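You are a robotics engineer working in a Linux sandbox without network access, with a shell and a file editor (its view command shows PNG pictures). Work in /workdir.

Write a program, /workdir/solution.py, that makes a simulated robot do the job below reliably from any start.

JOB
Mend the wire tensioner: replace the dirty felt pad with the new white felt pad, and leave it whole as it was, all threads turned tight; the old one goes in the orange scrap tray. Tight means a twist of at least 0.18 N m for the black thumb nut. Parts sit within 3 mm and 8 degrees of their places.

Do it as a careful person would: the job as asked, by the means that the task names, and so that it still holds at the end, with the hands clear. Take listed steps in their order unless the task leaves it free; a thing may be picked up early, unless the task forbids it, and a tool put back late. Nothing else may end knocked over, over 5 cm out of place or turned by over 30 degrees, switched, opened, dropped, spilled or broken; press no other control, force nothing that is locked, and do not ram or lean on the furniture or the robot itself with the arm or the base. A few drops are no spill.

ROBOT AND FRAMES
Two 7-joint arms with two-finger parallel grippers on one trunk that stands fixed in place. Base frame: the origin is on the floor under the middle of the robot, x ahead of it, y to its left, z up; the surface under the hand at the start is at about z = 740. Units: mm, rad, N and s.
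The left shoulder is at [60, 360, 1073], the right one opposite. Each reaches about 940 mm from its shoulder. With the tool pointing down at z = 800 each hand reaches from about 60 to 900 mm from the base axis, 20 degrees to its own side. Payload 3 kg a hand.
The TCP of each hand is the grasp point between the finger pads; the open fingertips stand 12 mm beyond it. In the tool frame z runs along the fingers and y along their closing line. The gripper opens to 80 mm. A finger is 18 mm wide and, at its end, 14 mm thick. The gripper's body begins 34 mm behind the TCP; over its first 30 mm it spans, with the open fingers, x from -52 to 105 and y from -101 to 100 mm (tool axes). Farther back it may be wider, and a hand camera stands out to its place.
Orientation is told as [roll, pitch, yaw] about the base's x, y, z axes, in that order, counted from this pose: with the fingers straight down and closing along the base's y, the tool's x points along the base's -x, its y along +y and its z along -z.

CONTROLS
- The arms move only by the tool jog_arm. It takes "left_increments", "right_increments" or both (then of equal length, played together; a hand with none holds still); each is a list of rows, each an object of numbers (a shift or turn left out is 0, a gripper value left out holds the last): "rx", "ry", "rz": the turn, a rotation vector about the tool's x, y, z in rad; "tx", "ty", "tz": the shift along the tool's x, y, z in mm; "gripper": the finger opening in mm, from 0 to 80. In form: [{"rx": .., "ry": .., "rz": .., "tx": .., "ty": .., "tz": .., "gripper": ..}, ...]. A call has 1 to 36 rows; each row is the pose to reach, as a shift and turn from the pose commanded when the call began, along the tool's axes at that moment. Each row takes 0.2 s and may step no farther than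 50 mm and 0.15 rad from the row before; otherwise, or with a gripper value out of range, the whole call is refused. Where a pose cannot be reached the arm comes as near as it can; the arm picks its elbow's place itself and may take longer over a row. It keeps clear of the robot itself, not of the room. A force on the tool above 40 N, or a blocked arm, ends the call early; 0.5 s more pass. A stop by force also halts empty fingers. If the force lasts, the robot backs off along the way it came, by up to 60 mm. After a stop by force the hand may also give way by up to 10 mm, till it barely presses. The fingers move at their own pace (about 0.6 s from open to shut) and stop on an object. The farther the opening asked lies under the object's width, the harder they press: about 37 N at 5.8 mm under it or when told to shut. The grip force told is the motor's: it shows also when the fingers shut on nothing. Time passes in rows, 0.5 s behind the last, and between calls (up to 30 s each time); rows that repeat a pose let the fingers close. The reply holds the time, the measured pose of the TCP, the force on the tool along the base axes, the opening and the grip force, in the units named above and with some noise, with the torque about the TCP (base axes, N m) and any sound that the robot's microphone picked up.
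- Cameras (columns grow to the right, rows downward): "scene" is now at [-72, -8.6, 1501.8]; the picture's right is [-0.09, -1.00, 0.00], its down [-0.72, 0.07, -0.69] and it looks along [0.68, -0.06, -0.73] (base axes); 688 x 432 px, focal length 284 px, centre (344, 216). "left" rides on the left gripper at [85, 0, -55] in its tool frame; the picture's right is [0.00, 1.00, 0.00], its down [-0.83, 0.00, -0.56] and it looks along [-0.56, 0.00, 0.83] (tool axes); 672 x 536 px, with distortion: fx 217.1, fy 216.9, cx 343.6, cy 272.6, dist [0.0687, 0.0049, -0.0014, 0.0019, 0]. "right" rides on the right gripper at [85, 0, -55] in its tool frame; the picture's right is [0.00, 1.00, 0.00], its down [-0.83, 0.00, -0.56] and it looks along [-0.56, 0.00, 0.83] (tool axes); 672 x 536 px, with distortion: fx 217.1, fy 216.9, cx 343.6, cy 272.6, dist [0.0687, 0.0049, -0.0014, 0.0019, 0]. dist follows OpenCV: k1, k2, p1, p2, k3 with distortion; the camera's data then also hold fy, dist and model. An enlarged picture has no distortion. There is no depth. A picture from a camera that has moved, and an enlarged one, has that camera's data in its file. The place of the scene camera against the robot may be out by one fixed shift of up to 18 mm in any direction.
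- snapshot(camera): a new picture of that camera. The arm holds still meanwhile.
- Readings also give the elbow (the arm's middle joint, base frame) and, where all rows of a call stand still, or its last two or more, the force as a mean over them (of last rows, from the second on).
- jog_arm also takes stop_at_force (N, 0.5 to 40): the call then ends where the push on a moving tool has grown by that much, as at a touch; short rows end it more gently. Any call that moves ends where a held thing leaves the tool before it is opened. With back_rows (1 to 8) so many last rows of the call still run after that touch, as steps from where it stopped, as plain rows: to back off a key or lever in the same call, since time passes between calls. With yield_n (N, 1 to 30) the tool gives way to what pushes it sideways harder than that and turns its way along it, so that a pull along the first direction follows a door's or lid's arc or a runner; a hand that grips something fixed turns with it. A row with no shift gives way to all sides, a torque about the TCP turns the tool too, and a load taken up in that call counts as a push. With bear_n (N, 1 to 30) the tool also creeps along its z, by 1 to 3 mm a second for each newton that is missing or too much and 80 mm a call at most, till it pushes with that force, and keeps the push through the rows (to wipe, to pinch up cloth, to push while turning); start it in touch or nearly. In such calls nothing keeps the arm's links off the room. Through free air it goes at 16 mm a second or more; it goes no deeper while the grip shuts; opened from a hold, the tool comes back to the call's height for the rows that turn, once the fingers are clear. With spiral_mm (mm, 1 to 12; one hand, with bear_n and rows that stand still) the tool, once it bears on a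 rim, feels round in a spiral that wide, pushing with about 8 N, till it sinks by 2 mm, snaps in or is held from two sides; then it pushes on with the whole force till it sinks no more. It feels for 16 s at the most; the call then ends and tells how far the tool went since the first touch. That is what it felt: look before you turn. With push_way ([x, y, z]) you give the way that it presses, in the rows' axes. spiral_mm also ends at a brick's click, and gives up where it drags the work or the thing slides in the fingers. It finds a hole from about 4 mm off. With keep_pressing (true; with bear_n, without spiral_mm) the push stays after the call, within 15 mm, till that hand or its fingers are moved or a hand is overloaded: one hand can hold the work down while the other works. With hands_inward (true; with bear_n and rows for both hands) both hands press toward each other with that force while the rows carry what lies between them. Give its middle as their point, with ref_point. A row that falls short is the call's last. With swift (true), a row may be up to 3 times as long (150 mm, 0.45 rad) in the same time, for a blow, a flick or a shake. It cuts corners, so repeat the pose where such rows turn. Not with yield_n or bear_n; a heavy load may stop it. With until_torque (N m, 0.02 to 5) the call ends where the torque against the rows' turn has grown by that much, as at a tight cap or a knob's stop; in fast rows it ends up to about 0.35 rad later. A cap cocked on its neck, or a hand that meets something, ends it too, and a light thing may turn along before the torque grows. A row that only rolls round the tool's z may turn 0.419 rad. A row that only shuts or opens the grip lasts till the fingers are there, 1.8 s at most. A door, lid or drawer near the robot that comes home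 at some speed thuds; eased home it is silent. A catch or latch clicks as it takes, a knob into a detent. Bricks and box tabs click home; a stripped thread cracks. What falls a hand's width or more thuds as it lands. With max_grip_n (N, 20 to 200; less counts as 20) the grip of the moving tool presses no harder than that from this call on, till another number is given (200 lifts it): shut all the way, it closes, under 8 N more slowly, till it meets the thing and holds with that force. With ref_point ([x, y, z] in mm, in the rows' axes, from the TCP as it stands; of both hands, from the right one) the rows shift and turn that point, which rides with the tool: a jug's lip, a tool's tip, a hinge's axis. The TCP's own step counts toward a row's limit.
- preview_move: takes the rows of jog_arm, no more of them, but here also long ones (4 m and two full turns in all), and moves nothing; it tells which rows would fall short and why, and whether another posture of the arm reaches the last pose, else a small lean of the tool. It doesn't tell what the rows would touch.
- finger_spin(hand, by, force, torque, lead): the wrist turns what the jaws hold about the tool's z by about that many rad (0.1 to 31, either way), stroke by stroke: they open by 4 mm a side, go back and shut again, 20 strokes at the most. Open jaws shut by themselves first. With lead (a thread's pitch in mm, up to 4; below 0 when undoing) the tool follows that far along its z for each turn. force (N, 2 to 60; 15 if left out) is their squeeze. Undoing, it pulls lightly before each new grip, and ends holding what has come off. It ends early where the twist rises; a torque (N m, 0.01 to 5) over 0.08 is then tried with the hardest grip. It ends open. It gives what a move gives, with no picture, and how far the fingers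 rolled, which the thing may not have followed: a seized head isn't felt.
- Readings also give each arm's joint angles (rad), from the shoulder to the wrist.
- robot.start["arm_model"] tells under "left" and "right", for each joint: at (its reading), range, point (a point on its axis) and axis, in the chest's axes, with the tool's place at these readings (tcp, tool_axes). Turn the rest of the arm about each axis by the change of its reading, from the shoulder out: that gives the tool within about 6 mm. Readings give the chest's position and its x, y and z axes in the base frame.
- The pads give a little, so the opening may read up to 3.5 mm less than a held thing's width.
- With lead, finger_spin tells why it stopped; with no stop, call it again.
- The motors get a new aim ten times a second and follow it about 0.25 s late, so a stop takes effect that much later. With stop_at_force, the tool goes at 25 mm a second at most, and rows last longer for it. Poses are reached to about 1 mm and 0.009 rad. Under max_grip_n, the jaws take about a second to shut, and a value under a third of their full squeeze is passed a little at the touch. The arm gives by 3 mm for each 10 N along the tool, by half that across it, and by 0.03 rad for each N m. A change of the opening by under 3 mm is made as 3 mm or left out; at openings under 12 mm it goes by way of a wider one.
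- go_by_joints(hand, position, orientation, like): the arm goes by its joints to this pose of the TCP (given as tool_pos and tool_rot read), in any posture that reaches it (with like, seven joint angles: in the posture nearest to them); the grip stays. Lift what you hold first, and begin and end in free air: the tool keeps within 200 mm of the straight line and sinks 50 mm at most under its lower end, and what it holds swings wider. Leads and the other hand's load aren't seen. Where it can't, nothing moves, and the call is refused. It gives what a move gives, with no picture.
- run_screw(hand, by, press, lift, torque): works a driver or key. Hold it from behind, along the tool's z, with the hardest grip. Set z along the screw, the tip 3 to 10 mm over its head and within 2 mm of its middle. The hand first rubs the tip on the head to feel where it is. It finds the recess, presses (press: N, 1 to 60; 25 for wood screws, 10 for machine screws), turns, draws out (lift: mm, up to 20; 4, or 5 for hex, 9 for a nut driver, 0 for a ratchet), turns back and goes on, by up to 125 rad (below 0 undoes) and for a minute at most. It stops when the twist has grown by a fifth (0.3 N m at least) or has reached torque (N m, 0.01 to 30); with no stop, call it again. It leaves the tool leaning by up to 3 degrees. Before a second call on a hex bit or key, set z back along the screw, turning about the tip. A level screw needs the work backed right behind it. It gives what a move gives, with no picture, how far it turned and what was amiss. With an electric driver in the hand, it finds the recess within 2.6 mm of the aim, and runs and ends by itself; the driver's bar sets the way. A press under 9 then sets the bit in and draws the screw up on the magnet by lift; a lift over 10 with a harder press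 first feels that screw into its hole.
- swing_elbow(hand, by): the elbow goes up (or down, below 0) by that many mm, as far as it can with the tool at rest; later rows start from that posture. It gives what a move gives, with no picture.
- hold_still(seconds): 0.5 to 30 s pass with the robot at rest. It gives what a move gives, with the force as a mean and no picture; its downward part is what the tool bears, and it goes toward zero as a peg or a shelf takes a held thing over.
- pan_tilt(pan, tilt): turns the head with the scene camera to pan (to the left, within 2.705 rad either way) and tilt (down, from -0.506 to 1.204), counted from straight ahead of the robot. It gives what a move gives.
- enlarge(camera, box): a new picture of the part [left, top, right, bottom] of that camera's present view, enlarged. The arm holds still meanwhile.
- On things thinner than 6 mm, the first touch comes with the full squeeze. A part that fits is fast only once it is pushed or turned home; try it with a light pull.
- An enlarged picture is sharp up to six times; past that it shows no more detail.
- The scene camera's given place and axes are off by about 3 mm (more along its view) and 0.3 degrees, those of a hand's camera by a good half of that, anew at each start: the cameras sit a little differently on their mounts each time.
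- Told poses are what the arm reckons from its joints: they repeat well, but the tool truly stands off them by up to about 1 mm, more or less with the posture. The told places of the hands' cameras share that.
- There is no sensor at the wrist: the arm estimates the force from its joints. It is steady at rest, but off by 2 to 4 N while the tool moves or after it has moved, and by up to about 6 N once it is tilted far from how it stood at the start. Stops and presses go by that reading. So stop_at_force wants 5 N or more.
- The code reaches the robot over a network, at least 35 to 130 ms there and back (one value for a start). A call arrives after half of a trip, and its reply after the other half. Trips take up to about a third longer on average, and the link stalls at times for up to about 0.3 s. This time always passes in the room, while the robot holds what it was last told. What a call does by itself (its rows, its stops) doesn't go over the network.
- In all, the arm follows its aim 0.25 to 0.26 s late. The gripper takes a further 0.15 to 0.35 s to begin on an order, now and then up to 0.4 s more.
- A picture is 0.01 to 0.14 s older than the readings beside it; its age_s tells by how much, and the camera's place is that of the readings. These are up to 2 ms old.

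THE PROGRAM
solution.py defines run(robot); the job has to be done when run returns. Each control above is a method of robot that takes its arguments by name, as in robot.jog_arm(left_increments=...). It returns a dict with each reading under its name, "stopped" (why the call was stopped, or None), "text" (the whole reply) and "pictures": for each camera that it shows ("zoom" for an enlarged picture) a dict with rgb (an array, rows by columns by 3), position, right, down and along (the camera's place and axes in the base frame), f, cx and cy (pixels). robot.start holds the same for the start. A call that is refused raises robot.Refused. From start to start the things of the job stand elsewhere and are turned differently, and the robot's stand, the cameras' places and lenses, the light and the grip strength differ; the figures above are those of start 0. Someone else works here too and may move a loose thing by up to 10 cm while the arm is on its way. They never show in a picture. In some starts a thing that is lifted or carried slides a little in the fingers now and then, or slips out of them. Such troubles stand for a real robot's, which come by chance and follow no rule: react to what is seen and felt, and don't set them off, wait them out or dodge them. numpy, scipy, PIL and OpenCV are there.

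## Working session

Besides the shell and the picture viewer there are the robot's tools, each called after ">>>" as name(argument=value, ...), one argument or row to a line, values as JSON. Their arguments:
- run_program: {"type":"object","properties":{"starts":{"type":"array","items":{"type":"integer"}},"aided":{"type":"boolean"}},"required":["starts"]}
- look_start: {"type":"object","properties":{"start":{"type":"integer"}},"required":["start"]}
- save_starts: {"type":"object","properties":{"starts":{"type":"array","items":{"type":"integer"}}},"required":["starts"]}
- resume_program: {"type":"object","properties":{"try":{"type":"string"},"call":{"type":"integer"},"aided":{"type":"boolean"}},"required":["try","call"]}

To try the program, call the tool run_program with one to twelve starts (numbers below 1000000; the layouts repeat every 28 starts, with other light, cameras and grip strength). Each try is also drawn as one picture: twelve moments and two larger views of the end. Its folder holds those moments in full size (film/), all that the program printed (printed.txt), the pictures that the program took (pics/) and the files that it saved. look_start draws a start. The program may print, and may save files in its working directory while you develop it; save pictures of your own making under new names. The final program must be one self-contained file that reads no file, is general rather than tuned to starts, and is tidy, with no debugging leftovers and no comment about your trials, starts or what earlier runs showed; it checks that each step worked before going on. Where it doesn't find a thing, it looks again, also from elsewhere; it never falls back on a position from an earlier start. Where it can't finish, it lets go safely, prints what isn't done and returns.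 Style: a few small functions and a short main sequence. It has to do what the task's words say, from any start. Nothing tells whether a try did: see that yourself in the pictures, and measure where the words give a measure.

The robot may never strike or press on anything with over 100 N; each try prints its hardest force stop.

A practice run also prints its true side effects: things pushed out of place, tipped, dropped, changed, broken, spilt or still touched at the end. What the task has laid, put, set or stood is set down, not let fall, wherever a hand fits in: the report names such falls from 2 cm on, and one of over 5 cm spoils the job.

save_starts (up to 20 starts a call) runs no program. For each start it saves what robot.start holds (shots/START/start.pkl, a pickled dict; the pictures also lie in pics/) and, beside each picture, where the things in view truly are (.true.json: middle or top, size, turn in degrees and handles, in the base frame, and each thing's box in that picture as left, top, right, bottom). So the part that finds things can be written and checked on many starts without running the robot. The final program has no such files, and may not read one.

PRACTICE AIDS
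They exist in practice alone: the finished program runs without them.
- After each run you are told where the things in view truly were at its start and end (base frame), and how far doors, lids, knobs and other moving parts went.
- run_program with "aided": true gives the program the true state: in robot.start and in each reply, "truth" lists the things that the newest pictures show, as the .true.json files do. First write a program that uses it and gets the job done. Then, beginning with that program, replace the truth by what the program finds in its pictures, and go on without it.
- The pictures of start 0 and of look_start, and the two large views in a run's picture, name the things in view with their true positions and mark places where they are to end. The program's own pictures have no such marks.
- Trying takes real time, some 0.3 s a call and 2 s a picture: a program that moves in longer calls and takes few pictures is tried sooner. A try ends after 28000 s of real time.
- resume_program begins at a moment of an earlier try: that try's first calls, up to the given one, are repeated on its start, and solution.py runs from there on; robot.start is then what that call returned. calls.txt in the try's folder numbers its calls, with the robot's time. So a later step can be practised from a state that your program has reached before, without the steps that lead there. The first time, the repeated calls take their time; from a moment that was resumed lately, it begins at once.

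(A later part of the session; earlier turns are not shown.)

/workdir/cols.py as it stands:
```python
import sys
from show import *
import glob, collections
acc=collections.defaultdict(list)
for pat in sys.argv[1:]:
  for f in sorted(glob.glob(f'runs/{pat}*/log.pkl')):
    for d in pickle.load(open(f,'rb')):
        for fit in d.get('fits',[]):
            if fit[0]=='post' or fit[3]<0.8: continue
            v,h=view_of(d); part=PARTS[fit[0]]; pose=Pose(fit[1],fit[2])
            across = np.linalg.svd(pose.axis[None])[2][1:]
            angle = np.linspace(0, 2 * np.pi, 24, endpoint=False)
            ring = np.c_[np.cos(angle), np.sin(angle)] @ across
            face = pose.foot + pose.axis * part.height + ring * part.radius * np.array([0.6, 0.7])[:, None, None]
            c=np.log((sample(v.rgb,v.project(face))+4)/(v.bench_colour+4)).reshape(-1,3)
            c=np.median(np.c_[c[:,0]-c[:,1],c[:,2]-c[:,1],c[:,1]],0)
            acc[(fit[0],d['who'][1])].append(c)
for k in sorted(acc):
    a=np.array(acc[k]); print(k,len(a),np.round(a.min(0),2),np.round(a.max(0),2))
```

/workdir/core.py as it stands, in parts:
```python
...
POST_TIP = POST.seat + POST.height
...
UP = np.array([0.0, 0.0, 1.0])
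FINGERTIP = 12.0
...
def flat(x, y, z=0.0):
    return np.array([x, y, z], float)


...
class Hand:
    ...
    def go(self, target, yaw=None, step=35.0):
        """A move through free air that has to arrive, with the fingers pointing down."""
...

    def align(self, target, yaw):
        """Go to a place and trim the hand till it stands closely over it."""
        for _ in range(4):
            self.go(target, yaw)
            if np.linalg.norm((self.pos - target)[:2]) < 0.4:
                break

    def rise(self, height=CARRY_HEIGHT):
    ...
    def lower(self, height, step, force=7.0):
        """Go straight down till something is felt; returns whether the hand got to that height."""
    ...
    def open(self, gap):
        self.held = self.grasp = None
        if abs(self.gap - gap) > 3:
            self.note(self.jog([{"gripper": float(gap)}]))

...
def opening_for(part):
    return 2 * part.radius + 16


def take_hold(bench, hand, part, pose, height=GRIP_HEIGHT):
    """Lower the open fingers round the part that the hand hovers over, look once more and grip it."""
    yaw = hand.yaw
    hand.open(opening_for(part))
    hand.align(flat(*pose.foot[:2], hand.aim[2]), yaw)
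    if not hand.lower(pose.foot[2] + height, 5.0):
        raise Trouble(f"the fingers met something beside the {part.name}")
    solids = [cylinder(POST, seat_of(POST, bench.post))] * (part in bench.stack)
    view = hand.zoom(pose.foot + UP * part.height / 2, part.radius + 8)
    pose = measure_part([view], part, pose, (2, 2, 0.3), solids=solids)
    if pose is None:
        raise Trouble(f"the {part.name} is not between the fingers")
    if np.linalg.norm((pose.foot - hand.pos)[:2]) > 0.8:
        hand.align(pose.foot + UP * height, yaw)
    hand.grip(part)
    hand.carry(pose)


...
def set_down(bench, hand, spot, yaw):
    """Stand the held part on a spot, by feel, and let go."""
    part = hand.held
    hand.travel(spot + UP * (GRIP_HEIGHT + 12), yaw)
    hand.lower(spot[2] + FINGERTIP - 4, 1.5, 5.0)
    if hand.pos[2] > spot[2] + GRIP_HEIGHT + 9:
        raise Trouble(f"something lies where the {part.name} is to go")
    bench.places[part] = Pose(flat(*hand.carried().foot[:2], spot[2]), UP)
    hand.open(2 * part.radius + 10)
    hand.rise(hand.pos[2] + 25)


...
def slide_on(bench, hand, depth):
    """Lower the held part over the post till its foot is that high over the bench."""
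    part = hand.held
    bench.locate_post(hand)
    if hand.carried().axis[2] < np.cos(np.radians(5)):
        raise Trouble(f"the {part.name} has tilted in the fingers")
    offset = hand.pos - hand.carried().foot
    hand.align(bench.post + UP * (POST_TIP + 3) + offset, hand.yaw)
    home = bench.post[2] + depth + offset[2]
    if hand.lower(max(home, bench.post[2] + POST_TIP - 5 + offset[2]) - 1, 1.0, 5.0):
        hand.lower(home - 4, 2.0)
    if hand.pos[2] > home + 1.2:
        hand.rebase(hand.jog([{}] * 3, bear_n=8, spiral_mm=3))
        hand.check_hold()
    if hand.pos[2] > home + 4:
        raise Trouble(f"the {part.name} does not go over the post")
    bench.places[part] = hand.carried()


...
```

```bash
cd /workdir; awk '/#124 /,/#158 /' runs/015_start1/log.txt | cut -c1-230; echo; awk '/#188 /,/#200 /' runs/015_start6/log.txt | cut -c1-230; echo; grep -n "STOP" runs/015_start4/log.txt | grep -v "changed by as much" | cut -c1-330
```

```text
  #124 363.8 jog_ go<align<take_hold<fetch l [666.2, 248.3, 804.6] y-0.002 gap 54.0 g0.0   
  #125 364.8 jog_ go<align<take_hold<fetch l [665.4, 247.7, 803.5] y-0.002 gap 54.0 g0.0   
  #126 365.8 jog_ go<align<take_hold<fetch l [666.4, 247.5, 803.9] y-0.002 gap 54.0 g0.0   
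  #127 368.3 jog_ lower<take_hold<fetch<put_on l [666.4, 247.4, 759.9] y-0.002 gap 54.0 g0.0 {'stop_at_force': 7.0}  
  #128 368.3 enla zoom<take_hold<fetch<put_on l [666.4, 247.4, 759.9] y-0.002 gap 54.0 g0.0   
     part white felt pad ok [666.46 248.2  745.89] d[0.4  0.33 0.  ] tilt 0.0 share 0.81 col 1.00 TRUE [666.0, 248.0, 750.0] tilt 0 z[746.0, 755.0]
  #129 369.4 jog_ go<align<take_hold<fetch l [666.4, 248.4, 759.9] y-0.002 gap 54.0 g0.1   
  #130 371.3 jog_ grip<take_hold<fetch<put_on l [666.3, 248.8, 759.8] y0.0 gap 31.4 g17.2 {'max_grip_n': 20}  
  #131 373.5 jog_ go<rise<fetch<put_on l [665.9, 249.3, 850.3] y0.0 gap 31.4 g17.4   
  #132 374.8 jog_ go<travel<view_post<locate_post l [603.0, 115.7, 849.6] y-0.317 gap 22.6 g0.1  STOP  5 (left hand): the held thing left the tool;  
>> put_on, white felt pad: the white felt pad is not in the left hand
  #133 375.9 jog_ open<recover l [603.5, 115.3, 849.4] y-0.316 gap 43.7 g0.0   
  #134 377.7 jog_ go<travel<find_at<find l [666.2, 248.0, 850.3] y-0.003 gap 43.7 g0.0   
  #135 380.4 jog_ lower<travel<find_at<find l [666.0, 247.7, 804.6] y-0.005 gap 43.7 g0.0 {'stop_at_force': 7.0}  
  #136 380.4 enla zoom<find_at<find<put_on l [666.0, 247.7, 804.6] y-0.005 gap 43.7 g0.0   
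     part white felt pad NO [666.28 247.31 745.89] d[ 0.22 -0.57  0.  ] tilt 0.0 share 0.00 col 0.00 TRUE [627.0, 159.0, 744.0] tilt 0 z[740.0, 749.0]
  #137 382.1 jog_ go<rise<travel<views l [666.2, 248.0, 850.2] y-0.005 gap 43.7 g0.1   
  #138 383.4 jog_ go<travel<views<sightings l [665.2, 247.6, 939.8] y0.004 gap 43.7 g0.0   
  #139 383.4 snap look<views<sightings<find l [665.2, 247.6, 939.8] y0.004 gap 43.7 g0.0   
  #140 383.4 enla zoom<sightings<find<put_on l [665.2, 247.6, 939.8] y0.004 gap 43.7 g0.0   
     part white felt pad ok [628.24 159.26 739.64] d[ 0.24 -0.74 -4.36] tilt 0.0 share 0.91 col 1.00 TRUE [627.0, 159.0, 744.0] tilt 0 z[740.0, 749.0]
  #141 387.3 jog_ go<travel<find_at<find l [628.4, 158.7, 850.0] y-1.572 gap 43.7 g0.2   
  #142 390.2 jog_ lower<travel<find_at<find l [628.5, 159.6, 798.4] y-1.571 gap 43.7 g0.1 {'stop_at_force': 7.0}  
  #143 390.2 enla zoom<find_at<find<put_on l [628.5, 159.6, 798.4] y-1.571 gap 43.7 g0.1   
     part white felt pad ok [627.91 158.65 739.58] d[-0.33 -0.61 -0.06] tilt 0.0 share 0.82 col 1.00 TRUE [627.0, 159.0, 744.0] tilt 0 z[740.0, 749.0]
  #144 391.5 jog_ open<take_hold<fetch<put_on l [628.5, 159.7, 798.5] y-1.571 gap 53.6 g0.0   
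  #145 392.5 jog_ go<align<take_hold<fetch l [628.5, 158.6, 798.4] y-1.571 gap 53.6 g0.0   
  #146 393.4 jog_ go<align<take_hold<fetch l [627.5, 158.4, 798.6] y-1.57 gap 53.6 g0.1   
  #147 394.4 jog_ go<align<take_hold<fetch l [628.3, 158.5, 798.4] y-1.572 gap 53.6 g0.0   
  #148 395.4 jog_ go<align<take_hold<fetch l [628.1, 158.4, 798.3] y-1.572 gap 53.6 g0.1   
  #149 397.9 jog_ lower<take_hold<fetch<put_on l [627.8, 159.3, 754.0] y-1.572 gap 53.6 g0.2 {'stop_at_force': 7.0}  
  #150 397.9 enla zoom<take_hold<fetch<put_on l [627.8, 159.3, 754.0] y-1.572 gap 53.6 g0.2   
     part white felt pad ok [627.81 158.82 739.57] d[-0.1   0.17 -0.01] tilt 0.0 share 0.76 col 1.00 TRUE [627.0, 159.0, 744.0] tilt 0 z[740.0, 749.0]
  #151 400.0 jog_ grip<take_hold<fetch<put_on l [627.7, 158.8, 754.3] y-1.572 gap 31.1 g17.3 {'max_grip_n': 20}  
  #152 402.1 jog_ go<rise<fetch<put_on l [627.8, 158.7, 850.5] y-1.572 gap 30.7 g18.5   
  #153 404.6 jog_ go<travel<view_post<locate_post l [536.7, -26.3, 850.5] y-0.66 gap 30.3 g17.2   
  #154 404.6 enla zoom<view_post<locate_post<slide_on l [536.7, -26.3, 850.5] y-0.66 gap 30.3 g17.2   
  #155 404.6 enla zoom<measure_grasp<view_post<locate_post l [536.7, -26.3, 850.5] y-0.66 gap 30.3 g17.2   
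     part white felt pad NO [536.7  -26.21 835.77] d[-0.01 -0.   -0.  ] tilt 0.2 share 0.04 col 0.90 TRUE [536.0, -26.0, 837.0] tilt 0 z[832.0, 842.0]
     part white felt pad ok [535.77 -25.34 833.5 ] d[-0.94  0.86 -2.27] tilt 1.1 share 0.96 col 0.92 TRUE [536.0, -26.0, 837.0] tilt 0 z[832.0, 842.0]
     post n1 ok [537.12 -25.81 739.89] d[ 0.63 -0.22  0.  ] share 0.72 stack [-0.03 -0.02  0.  ] 0.89 TRUE [536.0, -26.0, 770.0] tilt 0 z[766.0, 774.0]
  #156 405.8 jog_ go<align<slide_on<put_on l [538.1, -26.5, 834.6] y-0.651 gap 30.3 g17.4   
  #157 407.2 jog_ lower<slide_on<put_on l [538.3, -26.5, 832.7] y-0.651 gap 30.3 g17.0 {'stop_at_force': 5.0} STOP  4 (left hand): the force on the tool changed by as much as was asked; 
  #158 408.5 jog_ lower<slide_on<put_on l [538.2, -26.5, 832.6] y-0.651 gap 30.3 g16.9 {'stop_at_force': 5.0} STOP  3 (left hand): the force on the tool changed by as much as was asked; 

  #188 461.1 jog_ go<align<take_hold<fetch l [599.3, 118.6, 799.8] y0.0 gap 42.0 g0.1   
  #189 463.9 jog_ lower<take_hold<fetch<screw_on l [599.4, 118.9, 754.6] y0.0 gap 42.0 g0.0 {'stop_at_force': 7.0}  
  #190 463.9 enla zoom<take_hold<fetch<screw_on l [599.4, 118.9, 754.6] y0.0 gap 42.0 g0.0   
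     part black thumb nut ok [599.16 118.89 740.41] d[-0.13  0.2  -0.1 ] tilt 0.0 share 0.99 col 1.00 TRUE [600.0, 119.0, 747.0] tilt 0 z[740.0, 754.0]
  #191 465.7 jog_ grip<take_hold<fetch<screw_on l [599.0, 119.2, 754.9] y0.0 gap 24.7 g35.1 {'max_grip_n': 35}  
  #192 467.3 jog_ go<rise<fetch<screw_on l [599.4, 119.1, 810.3] y0.0 gap 0.0 g23.0  STOP  5 (left hand): the held thing left the tool;  
>> screw_on, black thumb nut: the black thumb nut is not in the left hand
  #193 468.5 jog_ open<recover l [599.5, 119.2, 810.3] y0.0 gap 43.9 g0.1   
  #194 469.9 jog_ go<rise<recover l [598.6, 119.3, 850.0] y0.0 gap 43.9 g0.1   
  #195 470.8 jog_ go<travel<find_at<find l [599.5, 118.6, 849.8] y0.0 gap 43.9 g0.1   
  #196 473.8 jog_ lower<travel<find_at<find l [599.8, 118.6, 799.6] y0.0 gap 43.9 g0.1 {'stop_at_force': 7.0}  
  #197 473.8 enla zoom<find_at<find<screw_on l [599.8, 118.6, 799.6] y0.0 gap 43.9 g0.1   
     part black thumb nut ok [605.97 119.36 740.83] d[6.68 0.67 0.32] tilt 0.0 share 1.00 col 1.00 TRUE [607.0, 119.0, 747.0] tilt 0 z[740.0, 754.0]
  #198 474.9 jog_ go<align<take_hold<fetch l [605.5, 119.0, 799.7] y0.0 gap 43.9 g0.0   
  #199 475.9 jog_ go<align<take_hold<fetch l [606.4, 119.8, 799.9] y0.0 gap 43.9 g0.1   
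  #200 476.9 jog_ go<align<take_hold<fetch l [605.7, 119.0, 799.8] y0.0 gap 43.9 g0.1   

28:  #24 224.2 fing spin<unscrew<fetch<take_off l [450.8, 19.3, 830.7] y1.73 gap 25.2 g27.4 {'by': -20.0, 'lead': -1.0, 'force': 30} STOP it has come off its thread and is still held ['fingers rolled: -12.566', 'strokes: 5']
61:  #53 274.7 jog_ lower<set_down<take_off l [486.4, 199.2, 752.4] y-0.003 gap 19.2 g35.7 {'stop_at_force': 5.0} STOP  12 (left hand): the force on the tool passed its limit at 40 N (the r ['stops so far: 1, the hardest at 40 N']
215:  #180 468.5 jog_ slide_on<put_on l [451.9, 18.3, 805.5] y-0.911 gap 19.2 g36.1 {'bear_n': 8, 'spiral_mm': 3} STOP  3 (left hand): it sank and bears again, or is held from two sides;  ['the left tool went since the first touch: [0.5, 1.0, -21.5]', 'stops so far: 1, the hardest at 40 N']
245:  #204 503.4 jog_ slide_on<screw_on l [450.7, 19.3, 826.1] y-0.92 gap 24.7 g35.1 {'bear_n': 8, 'spiral_mm': 3} STOP  3 (left hand): it sank and bears again, or is held from two sides;  ['the left tool went since the first touch: [-0.8, 1.0, -2.6]', 'stops so far: 1, the hardest at 40 N']
248:  #207 656.8 fing spin<screw_on l [449.6, 19.4, 822.5] y-3.058 gap 39.3 g0.0 {'by': 20.0, 'lead': 1.0, 'force': 25, 'torque': 0.12} STOP the twist at the wrist rose to the torque asked for ['stops so far: 1, the hardest at 40 N', 'fingers rolled: 2.374', 'strokes: 3']
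259:  #215 679.8 fing spin<screw_on l [449.3, 19.3, 815.8] y-1.269 gap 38.7 g0.0 {'by': 1.5, 'lead': 1.0, 'force': 60, 'torque': 0.261} STOP the twist at the wrist rose to the torque asked for ['stops so far: 1, the hardest at 40 N', 'fingers rolled: 0.192', 'strokes: 2']
```

```bash
cd /workdir; awk '/#41 /,/#59 /' runs/015_start4/log.txt | cut -c1-330; echo; grep -h "lower<set_down" runs/01[45]_*/log.txt | awk '{print $8}' | tr -d ']' | sort -n | tr '\n' ' '
```

```text
  #41 253.4 enla zoom<view_post<locate_post<find_on_post l [452.9, 17.0, 849.7] y-0.916 gap 35.9 g0.0   
     post n3 ok [451.72  18.54 739.33] d[-0.56  0.65 -0.01] share 1.00 stack [0.03 0.02 0.  ] 0.96 TRUE [451.0, 19.0, 770.0] tilt 0 z[766.0, 774.0]
     part red spring bush ok [451.78  18.45 791.05] d[ 0.06 -0.09  0.02] tilt 0.0 share 1.00 col 0.83 TRUE [451.0, 19.0, 799.0] tilt 0 z[792.0, 806.0]
  #42 254.6 jog_ go<align<take_hold<fetch l [452.3, 17.9, 850.2] y-0.914 gap 35.9 g0.1   
  #43 255.6 jog_ go<align<take_hold<fetch l [451.6, 18.9, 850.3] y-0.914 gap 35.9 g0.0   
  #44 256.6 jog_ go<align<take_hold<fetch l [451.6, 18.9, 850.3] y-0.914 gap 35.9 g0.0   
  #45 257.6 jog_ go<align<take_hold<fetch l [451.6, 18.8, 850.3] y-0.914 gap 35.9 g0.0   
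  #46 260.4 jog_ lower<take_hold<fetch<take_off l [451.3, 18.3, 804.7] y-0.923 gap 35.9 g0.1 {'stop_at_force': 7.0}  
  #47 260.4 enla zoom<take_hold<fetch<take_off l [451.3, 18.3, 804.7] y-0.923 gap 35.9 g0.1   
     part red spring bush ok [451.78  18.37 791.07] d[-0.   -0.07  0.01] tilt 0.0 share 0.90 col 0.83 TRUE [451.0, 19.0, 799.0] tilt 0 z[792.0, 806.0]
  #48 261.7 jog_ grip<take_hold<fetch<take_off l [451.3, 18.2, 804.7] y-0.924 gap 19.2 g35.6 {'max_grip_n': 35}  
  #49 264.1 jog_ go<fetch<take_off l [451.5, 18.0, 835.5] y-0.924 gap 19.2 g36.0   
  #50 265.0 jog_ go<rise<fetch<take_off l [451.1, 17.9, 850.4] y-0.923 gap 19.2 g36.0   
  #51 267.5 jog_ go<travel<set_down<take_off l [486.6, 200.1, 850.1] y-0.003 gap 19.2 g35.9   
  #52 271.7 jog_ lower<travel<set_down<take_off l [486.3, 200.0, 766.4] y-0.003 gap 19.2 g35.7 {'stop_at_force': 7.0}  
  #53 274.7 jog_ lower<set_down<take_off l [486.4, 199.2, 752.4] y-0.003 gap 19.2 g35.7 {'stop_at_force': 5.0} STOP  12 (left hand): the force on the tool passed its limit at 40 N (the r ['stops so far: 1, the hardest at 40 N']
  #54 276.1 jog_ lower<set_down<take_off l [486.4, 199.2, 752.4] y-0.003 gap 19.2 g36.1 {'stop_at_force': 5.0} STOP  4 (left hand): the force on the tool changed by as much as was asked; ['stops so far: 1, the hardest at 40 N']
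  #55 277.1 jog_ open<set_down<take_off l [486.5, 199.1, 752.4] y-0.003 gap 30.2 g0.0   ['stops so far: 1, the hardest at 40 N']
  #56 278.3 jog_ go<rise<set_down<take_off l [486.4, 199.5, 777.1] y-0.003 gap 30.2 g0.1   ['stops so far: 1, the hardest at 40 N']
  #57 280.1 jog_ go<rise<travel<find_at l [486.4, 199.1, 850.3] y-0.003 gap 30.2 g0.0   ['stops so far: 1, the hardest at 40 N']
  #58 281.1 jog_ go<travel<find_at<take_off l [486.5, 199.2, 850.2] y-0.003 gap 30.2 g0.0   ['stops so far: 1, the hardest at 40 N']
  #59 284.1 jog_ lower<travel<find_at<take_off l [486.5, 199.7, 798.7] y-0.003 gap 30.2 g0.1 {'stop_at_force': 7.0}  ['stops so far: 1, the hardest at 40 N']

752.2 752.2 752.3 752.3 752.3 752.3 752.4 752.4 752.4 752.5 752.5 752.6 752.6 752.6 752.7 752.7 752.7 752.7 752.8 752.8 752.9 752.9 753.0 753.0 753.1 753.1 753.1 753.1 753.3 753.3 753.3 753.3 753.3 753.4 753.5 753.5 753.5 753.5 753.5 753.6 753.6 753.6 753.6 753.6 753.6 753.6 753.7 753.7 753.7 753.7 753.8 753.8 753.8 753.8 753.8 753.9 753.9 753.9 753.9 753.9 754.0 754.0 754.1 754.1 754.1 754.2 754.2 754.2 754.2 754.2 754.4 754.4 757.0 757.1 757.6 757.7 757.7 757.7 757.7 757.8 757.8 757.8 757.9 757.9 758.0 758.0 758.3 758.3 758.3 758.3 758.3 758.3 758.5 758.5 758.5 758.6 759.1 759.2 759.2 759.2 759.3 759.4 762.0 762.1 
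```

```bash
cd /workdir; python3 cols.py 014_ 015_; for f in runs/015_*/log.txt; do echo $f $(grep -c "spiral" $f) $(grep "spiral" $f | sed 's/.*first touch: //; s/\].*/]/' | tr '\n' ' '); done;  for f in runs/015_*/log.txt; do grep "spin<screw_on\|spin<<genexpr\|spin<screw" $f | sed "s/.*fingers rolled: //; s/'.*//" | awk '{s+=$1; printf "%s ", $1} END{print "sum", s}'; grep "grip<take_hold<screw_on" $f | awk '{print $12}' | head -1; done | paste - -
```

```text
('black thumb nut', 'find_at') 27 [-0.09  0.09 -1.42] [-0.03  0.16 -1.06]
('black thumb nut', 'measure_grasp') 13 [-0.08  0.08 -1.54] [ 0.01  0.15 -1.26]
('black thumb nut', 'take_hold') 38 [-0.07  0.05 -1.41] [ 0.01  0.15 -1.04]
('black thumb nut', 'view_post') 24 [-0.09  0.1  -1.41] [-0.04  0.16 -1.  ]
('brass pressure disc', 'find_at') 26 [ 0.18 -0.93 -0.74] [ 0.21 -0.81 -0.37]
('brass pressure disc', 'measure_grasp') 13 [ 0.18 -0.83 -0.65] [ 0.21 -0.72 -0.36]
('brass pressure disc', 'take_hold') 26 [ 0.19 -0.86 -0.57] [ 0.24 -0.73 -0.18]
('brass pressure disc', 'view_post') 25 [ 0.19 -0.92 -0.76] [ 0.22 -0.81 -0.2 ]
('dirty felt pad', 'find_at') 13 [ 0.02  0.01 -1.07] [ 0.05  0.05 -0.76]
('dirty felt pad', 'take_hold') 13 [ 0.02  0.01 -1.21] [ 0.05  0.06 -1.02]
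('dirty felt pad', 'view_post') 13 [ 0.03  0.01 -0.99] [ 0.05  0.05 -0.7 ]
('red spring bush', 'find_at') 26 [ 1.21 -0.05 -1.39] [ 1.35  0.04 -1.16]
('red spring bush', 'measure_grasp') 12 [ 0.67  0.01 -1.39] [ 0.95  0.09 -1.17]
('red spring bush', 'take_hold') 26 [ 0.65 -0.03 -1.37] [ 0.91  0.09 -1.02]
('red spring bush', 'view_post') 26 [ 1.09 -0.01 -1.4 ] [ 1.31  0.06 -1.09]
('white felt pad', 'find_at') 14 [-0.03  0.05  0.14] [-0.    0.08  0.37]
('white felt pad', 'measure_grasp') 10 [-0.03  0.06 -0.38] [-0.01  0.08  0.05]
('white felt pad', 'sightings') 13 [-0.03  0.05  0.37] [-0.    0.07  0.59]
('white felt pad', 'take_hold') 12 [-0.04  0.04 -0.12] [-0.    0.08  0.06]
('white felt pad', 'view_post') 13 [-0.03  0.06  0.25] [-0.01  0.08  0.43]
runs/015_start1/log.txt 2 [-1.3, 0.8, -39.7] [-0.3, 0.3, -1.9]
runs/015_start10/log.txt 0
runs/015_start11/log.txt 1 [-0.3, 0.3, -2.2]
runs/015_start2/log.txt 2 [-1.5, -0.3, 0.4] [-1.4, 0.4, -2.4]
runs/015_start4/log.txt 2 [0.5, 1.0, -21.5] [-0.8, 1.0, -2.6]
runs/015_start5/log.txt 1 [-0.5, 0.3, -2.3]
runs/015_start6/log.txt 1 [-0.9, -0.1, -2.2]
runs/015_start7/log.txt 0
runs/015_start8/log.txt 0
runs/015_start9/log.txt 1 [-0.6, 1.0, -2.2]
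19.548 15.708 2.356 0.297 sum 37.909	g38.1
20.001 16.057 1.641 0.017 sum 37.716	g34.3
19.548 15.708 1.937 0.297 sum 37.49	g36.3
19.722 15.708 1.937 0.314 sum 37.681	g32.4
19.548 15.708 2.374 0.192 sum 37.822	g36.0
19.722 15.882 1.937 0.035 sum 37.576	g31.4
19.897 15.533 1.937 0.297 sum 37.664	g35.2
19.373 15.708 2.356 0.192 sum 37.629	g35.2
20.001 15.882 1.518 0.035 sum 37.436	g37.0
20.001 16.232 1.431 0.192 sum 37.856	g33.3
```

```bash
cd /workdir; python3 - <<'E'
s=open('core.py').read()
s=s.replace('''    def align(self, target, yaw):
        """Go to a place and trim the hand till it stands closely over it."""
        for _ in range(4):
            self.go(target, yaw)
            if np.linalg.norm((self.pos - target)[:2]) < 0.4:
                break
''','''    def align(self, target, tolerance):
        """Go to a place and trim the hand till it stands closely over it."""
        yaw = self.yaw
        for _ in range(4):
            self.go(target, yaw)
            if np.linalg.norm((self.pos - target)[:2]) < tolerance:
                break
''')
s=s.replace('''    yaw = hand.yaw
    hand.open(opening_for(part))
    hand.align(flat(*pose.foot[:2], hand.aim[2]), yaw)
''','''    hand.open(opening_for(part))
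    hand.align(flat(*pose.foot[:2], hand.aim[2]), 1.0)
''')
s=s.replace("hand.align(pose.foot + UP * height, yaw)","hand.align(pose.foot + UP * height, 0.8)")
s=s.replace("hand.align(bench.post + UP * (POST_TIP + 3) + offset, hand.yaw)","hand.align(bench.post + UP * (POST_TIP + 3) + offset, 0.4)")
s=s.replace("hand.lower(spot[2] + FINGERTIP - 4, 1.5, 5.0)","hand.lower(spot[2] + FINGERTIP - 4, 0.8, 5.0)")
open('core.py','w').write(s)
E
cat core.py dev.py > solution.py
```

```text
(no output)
```

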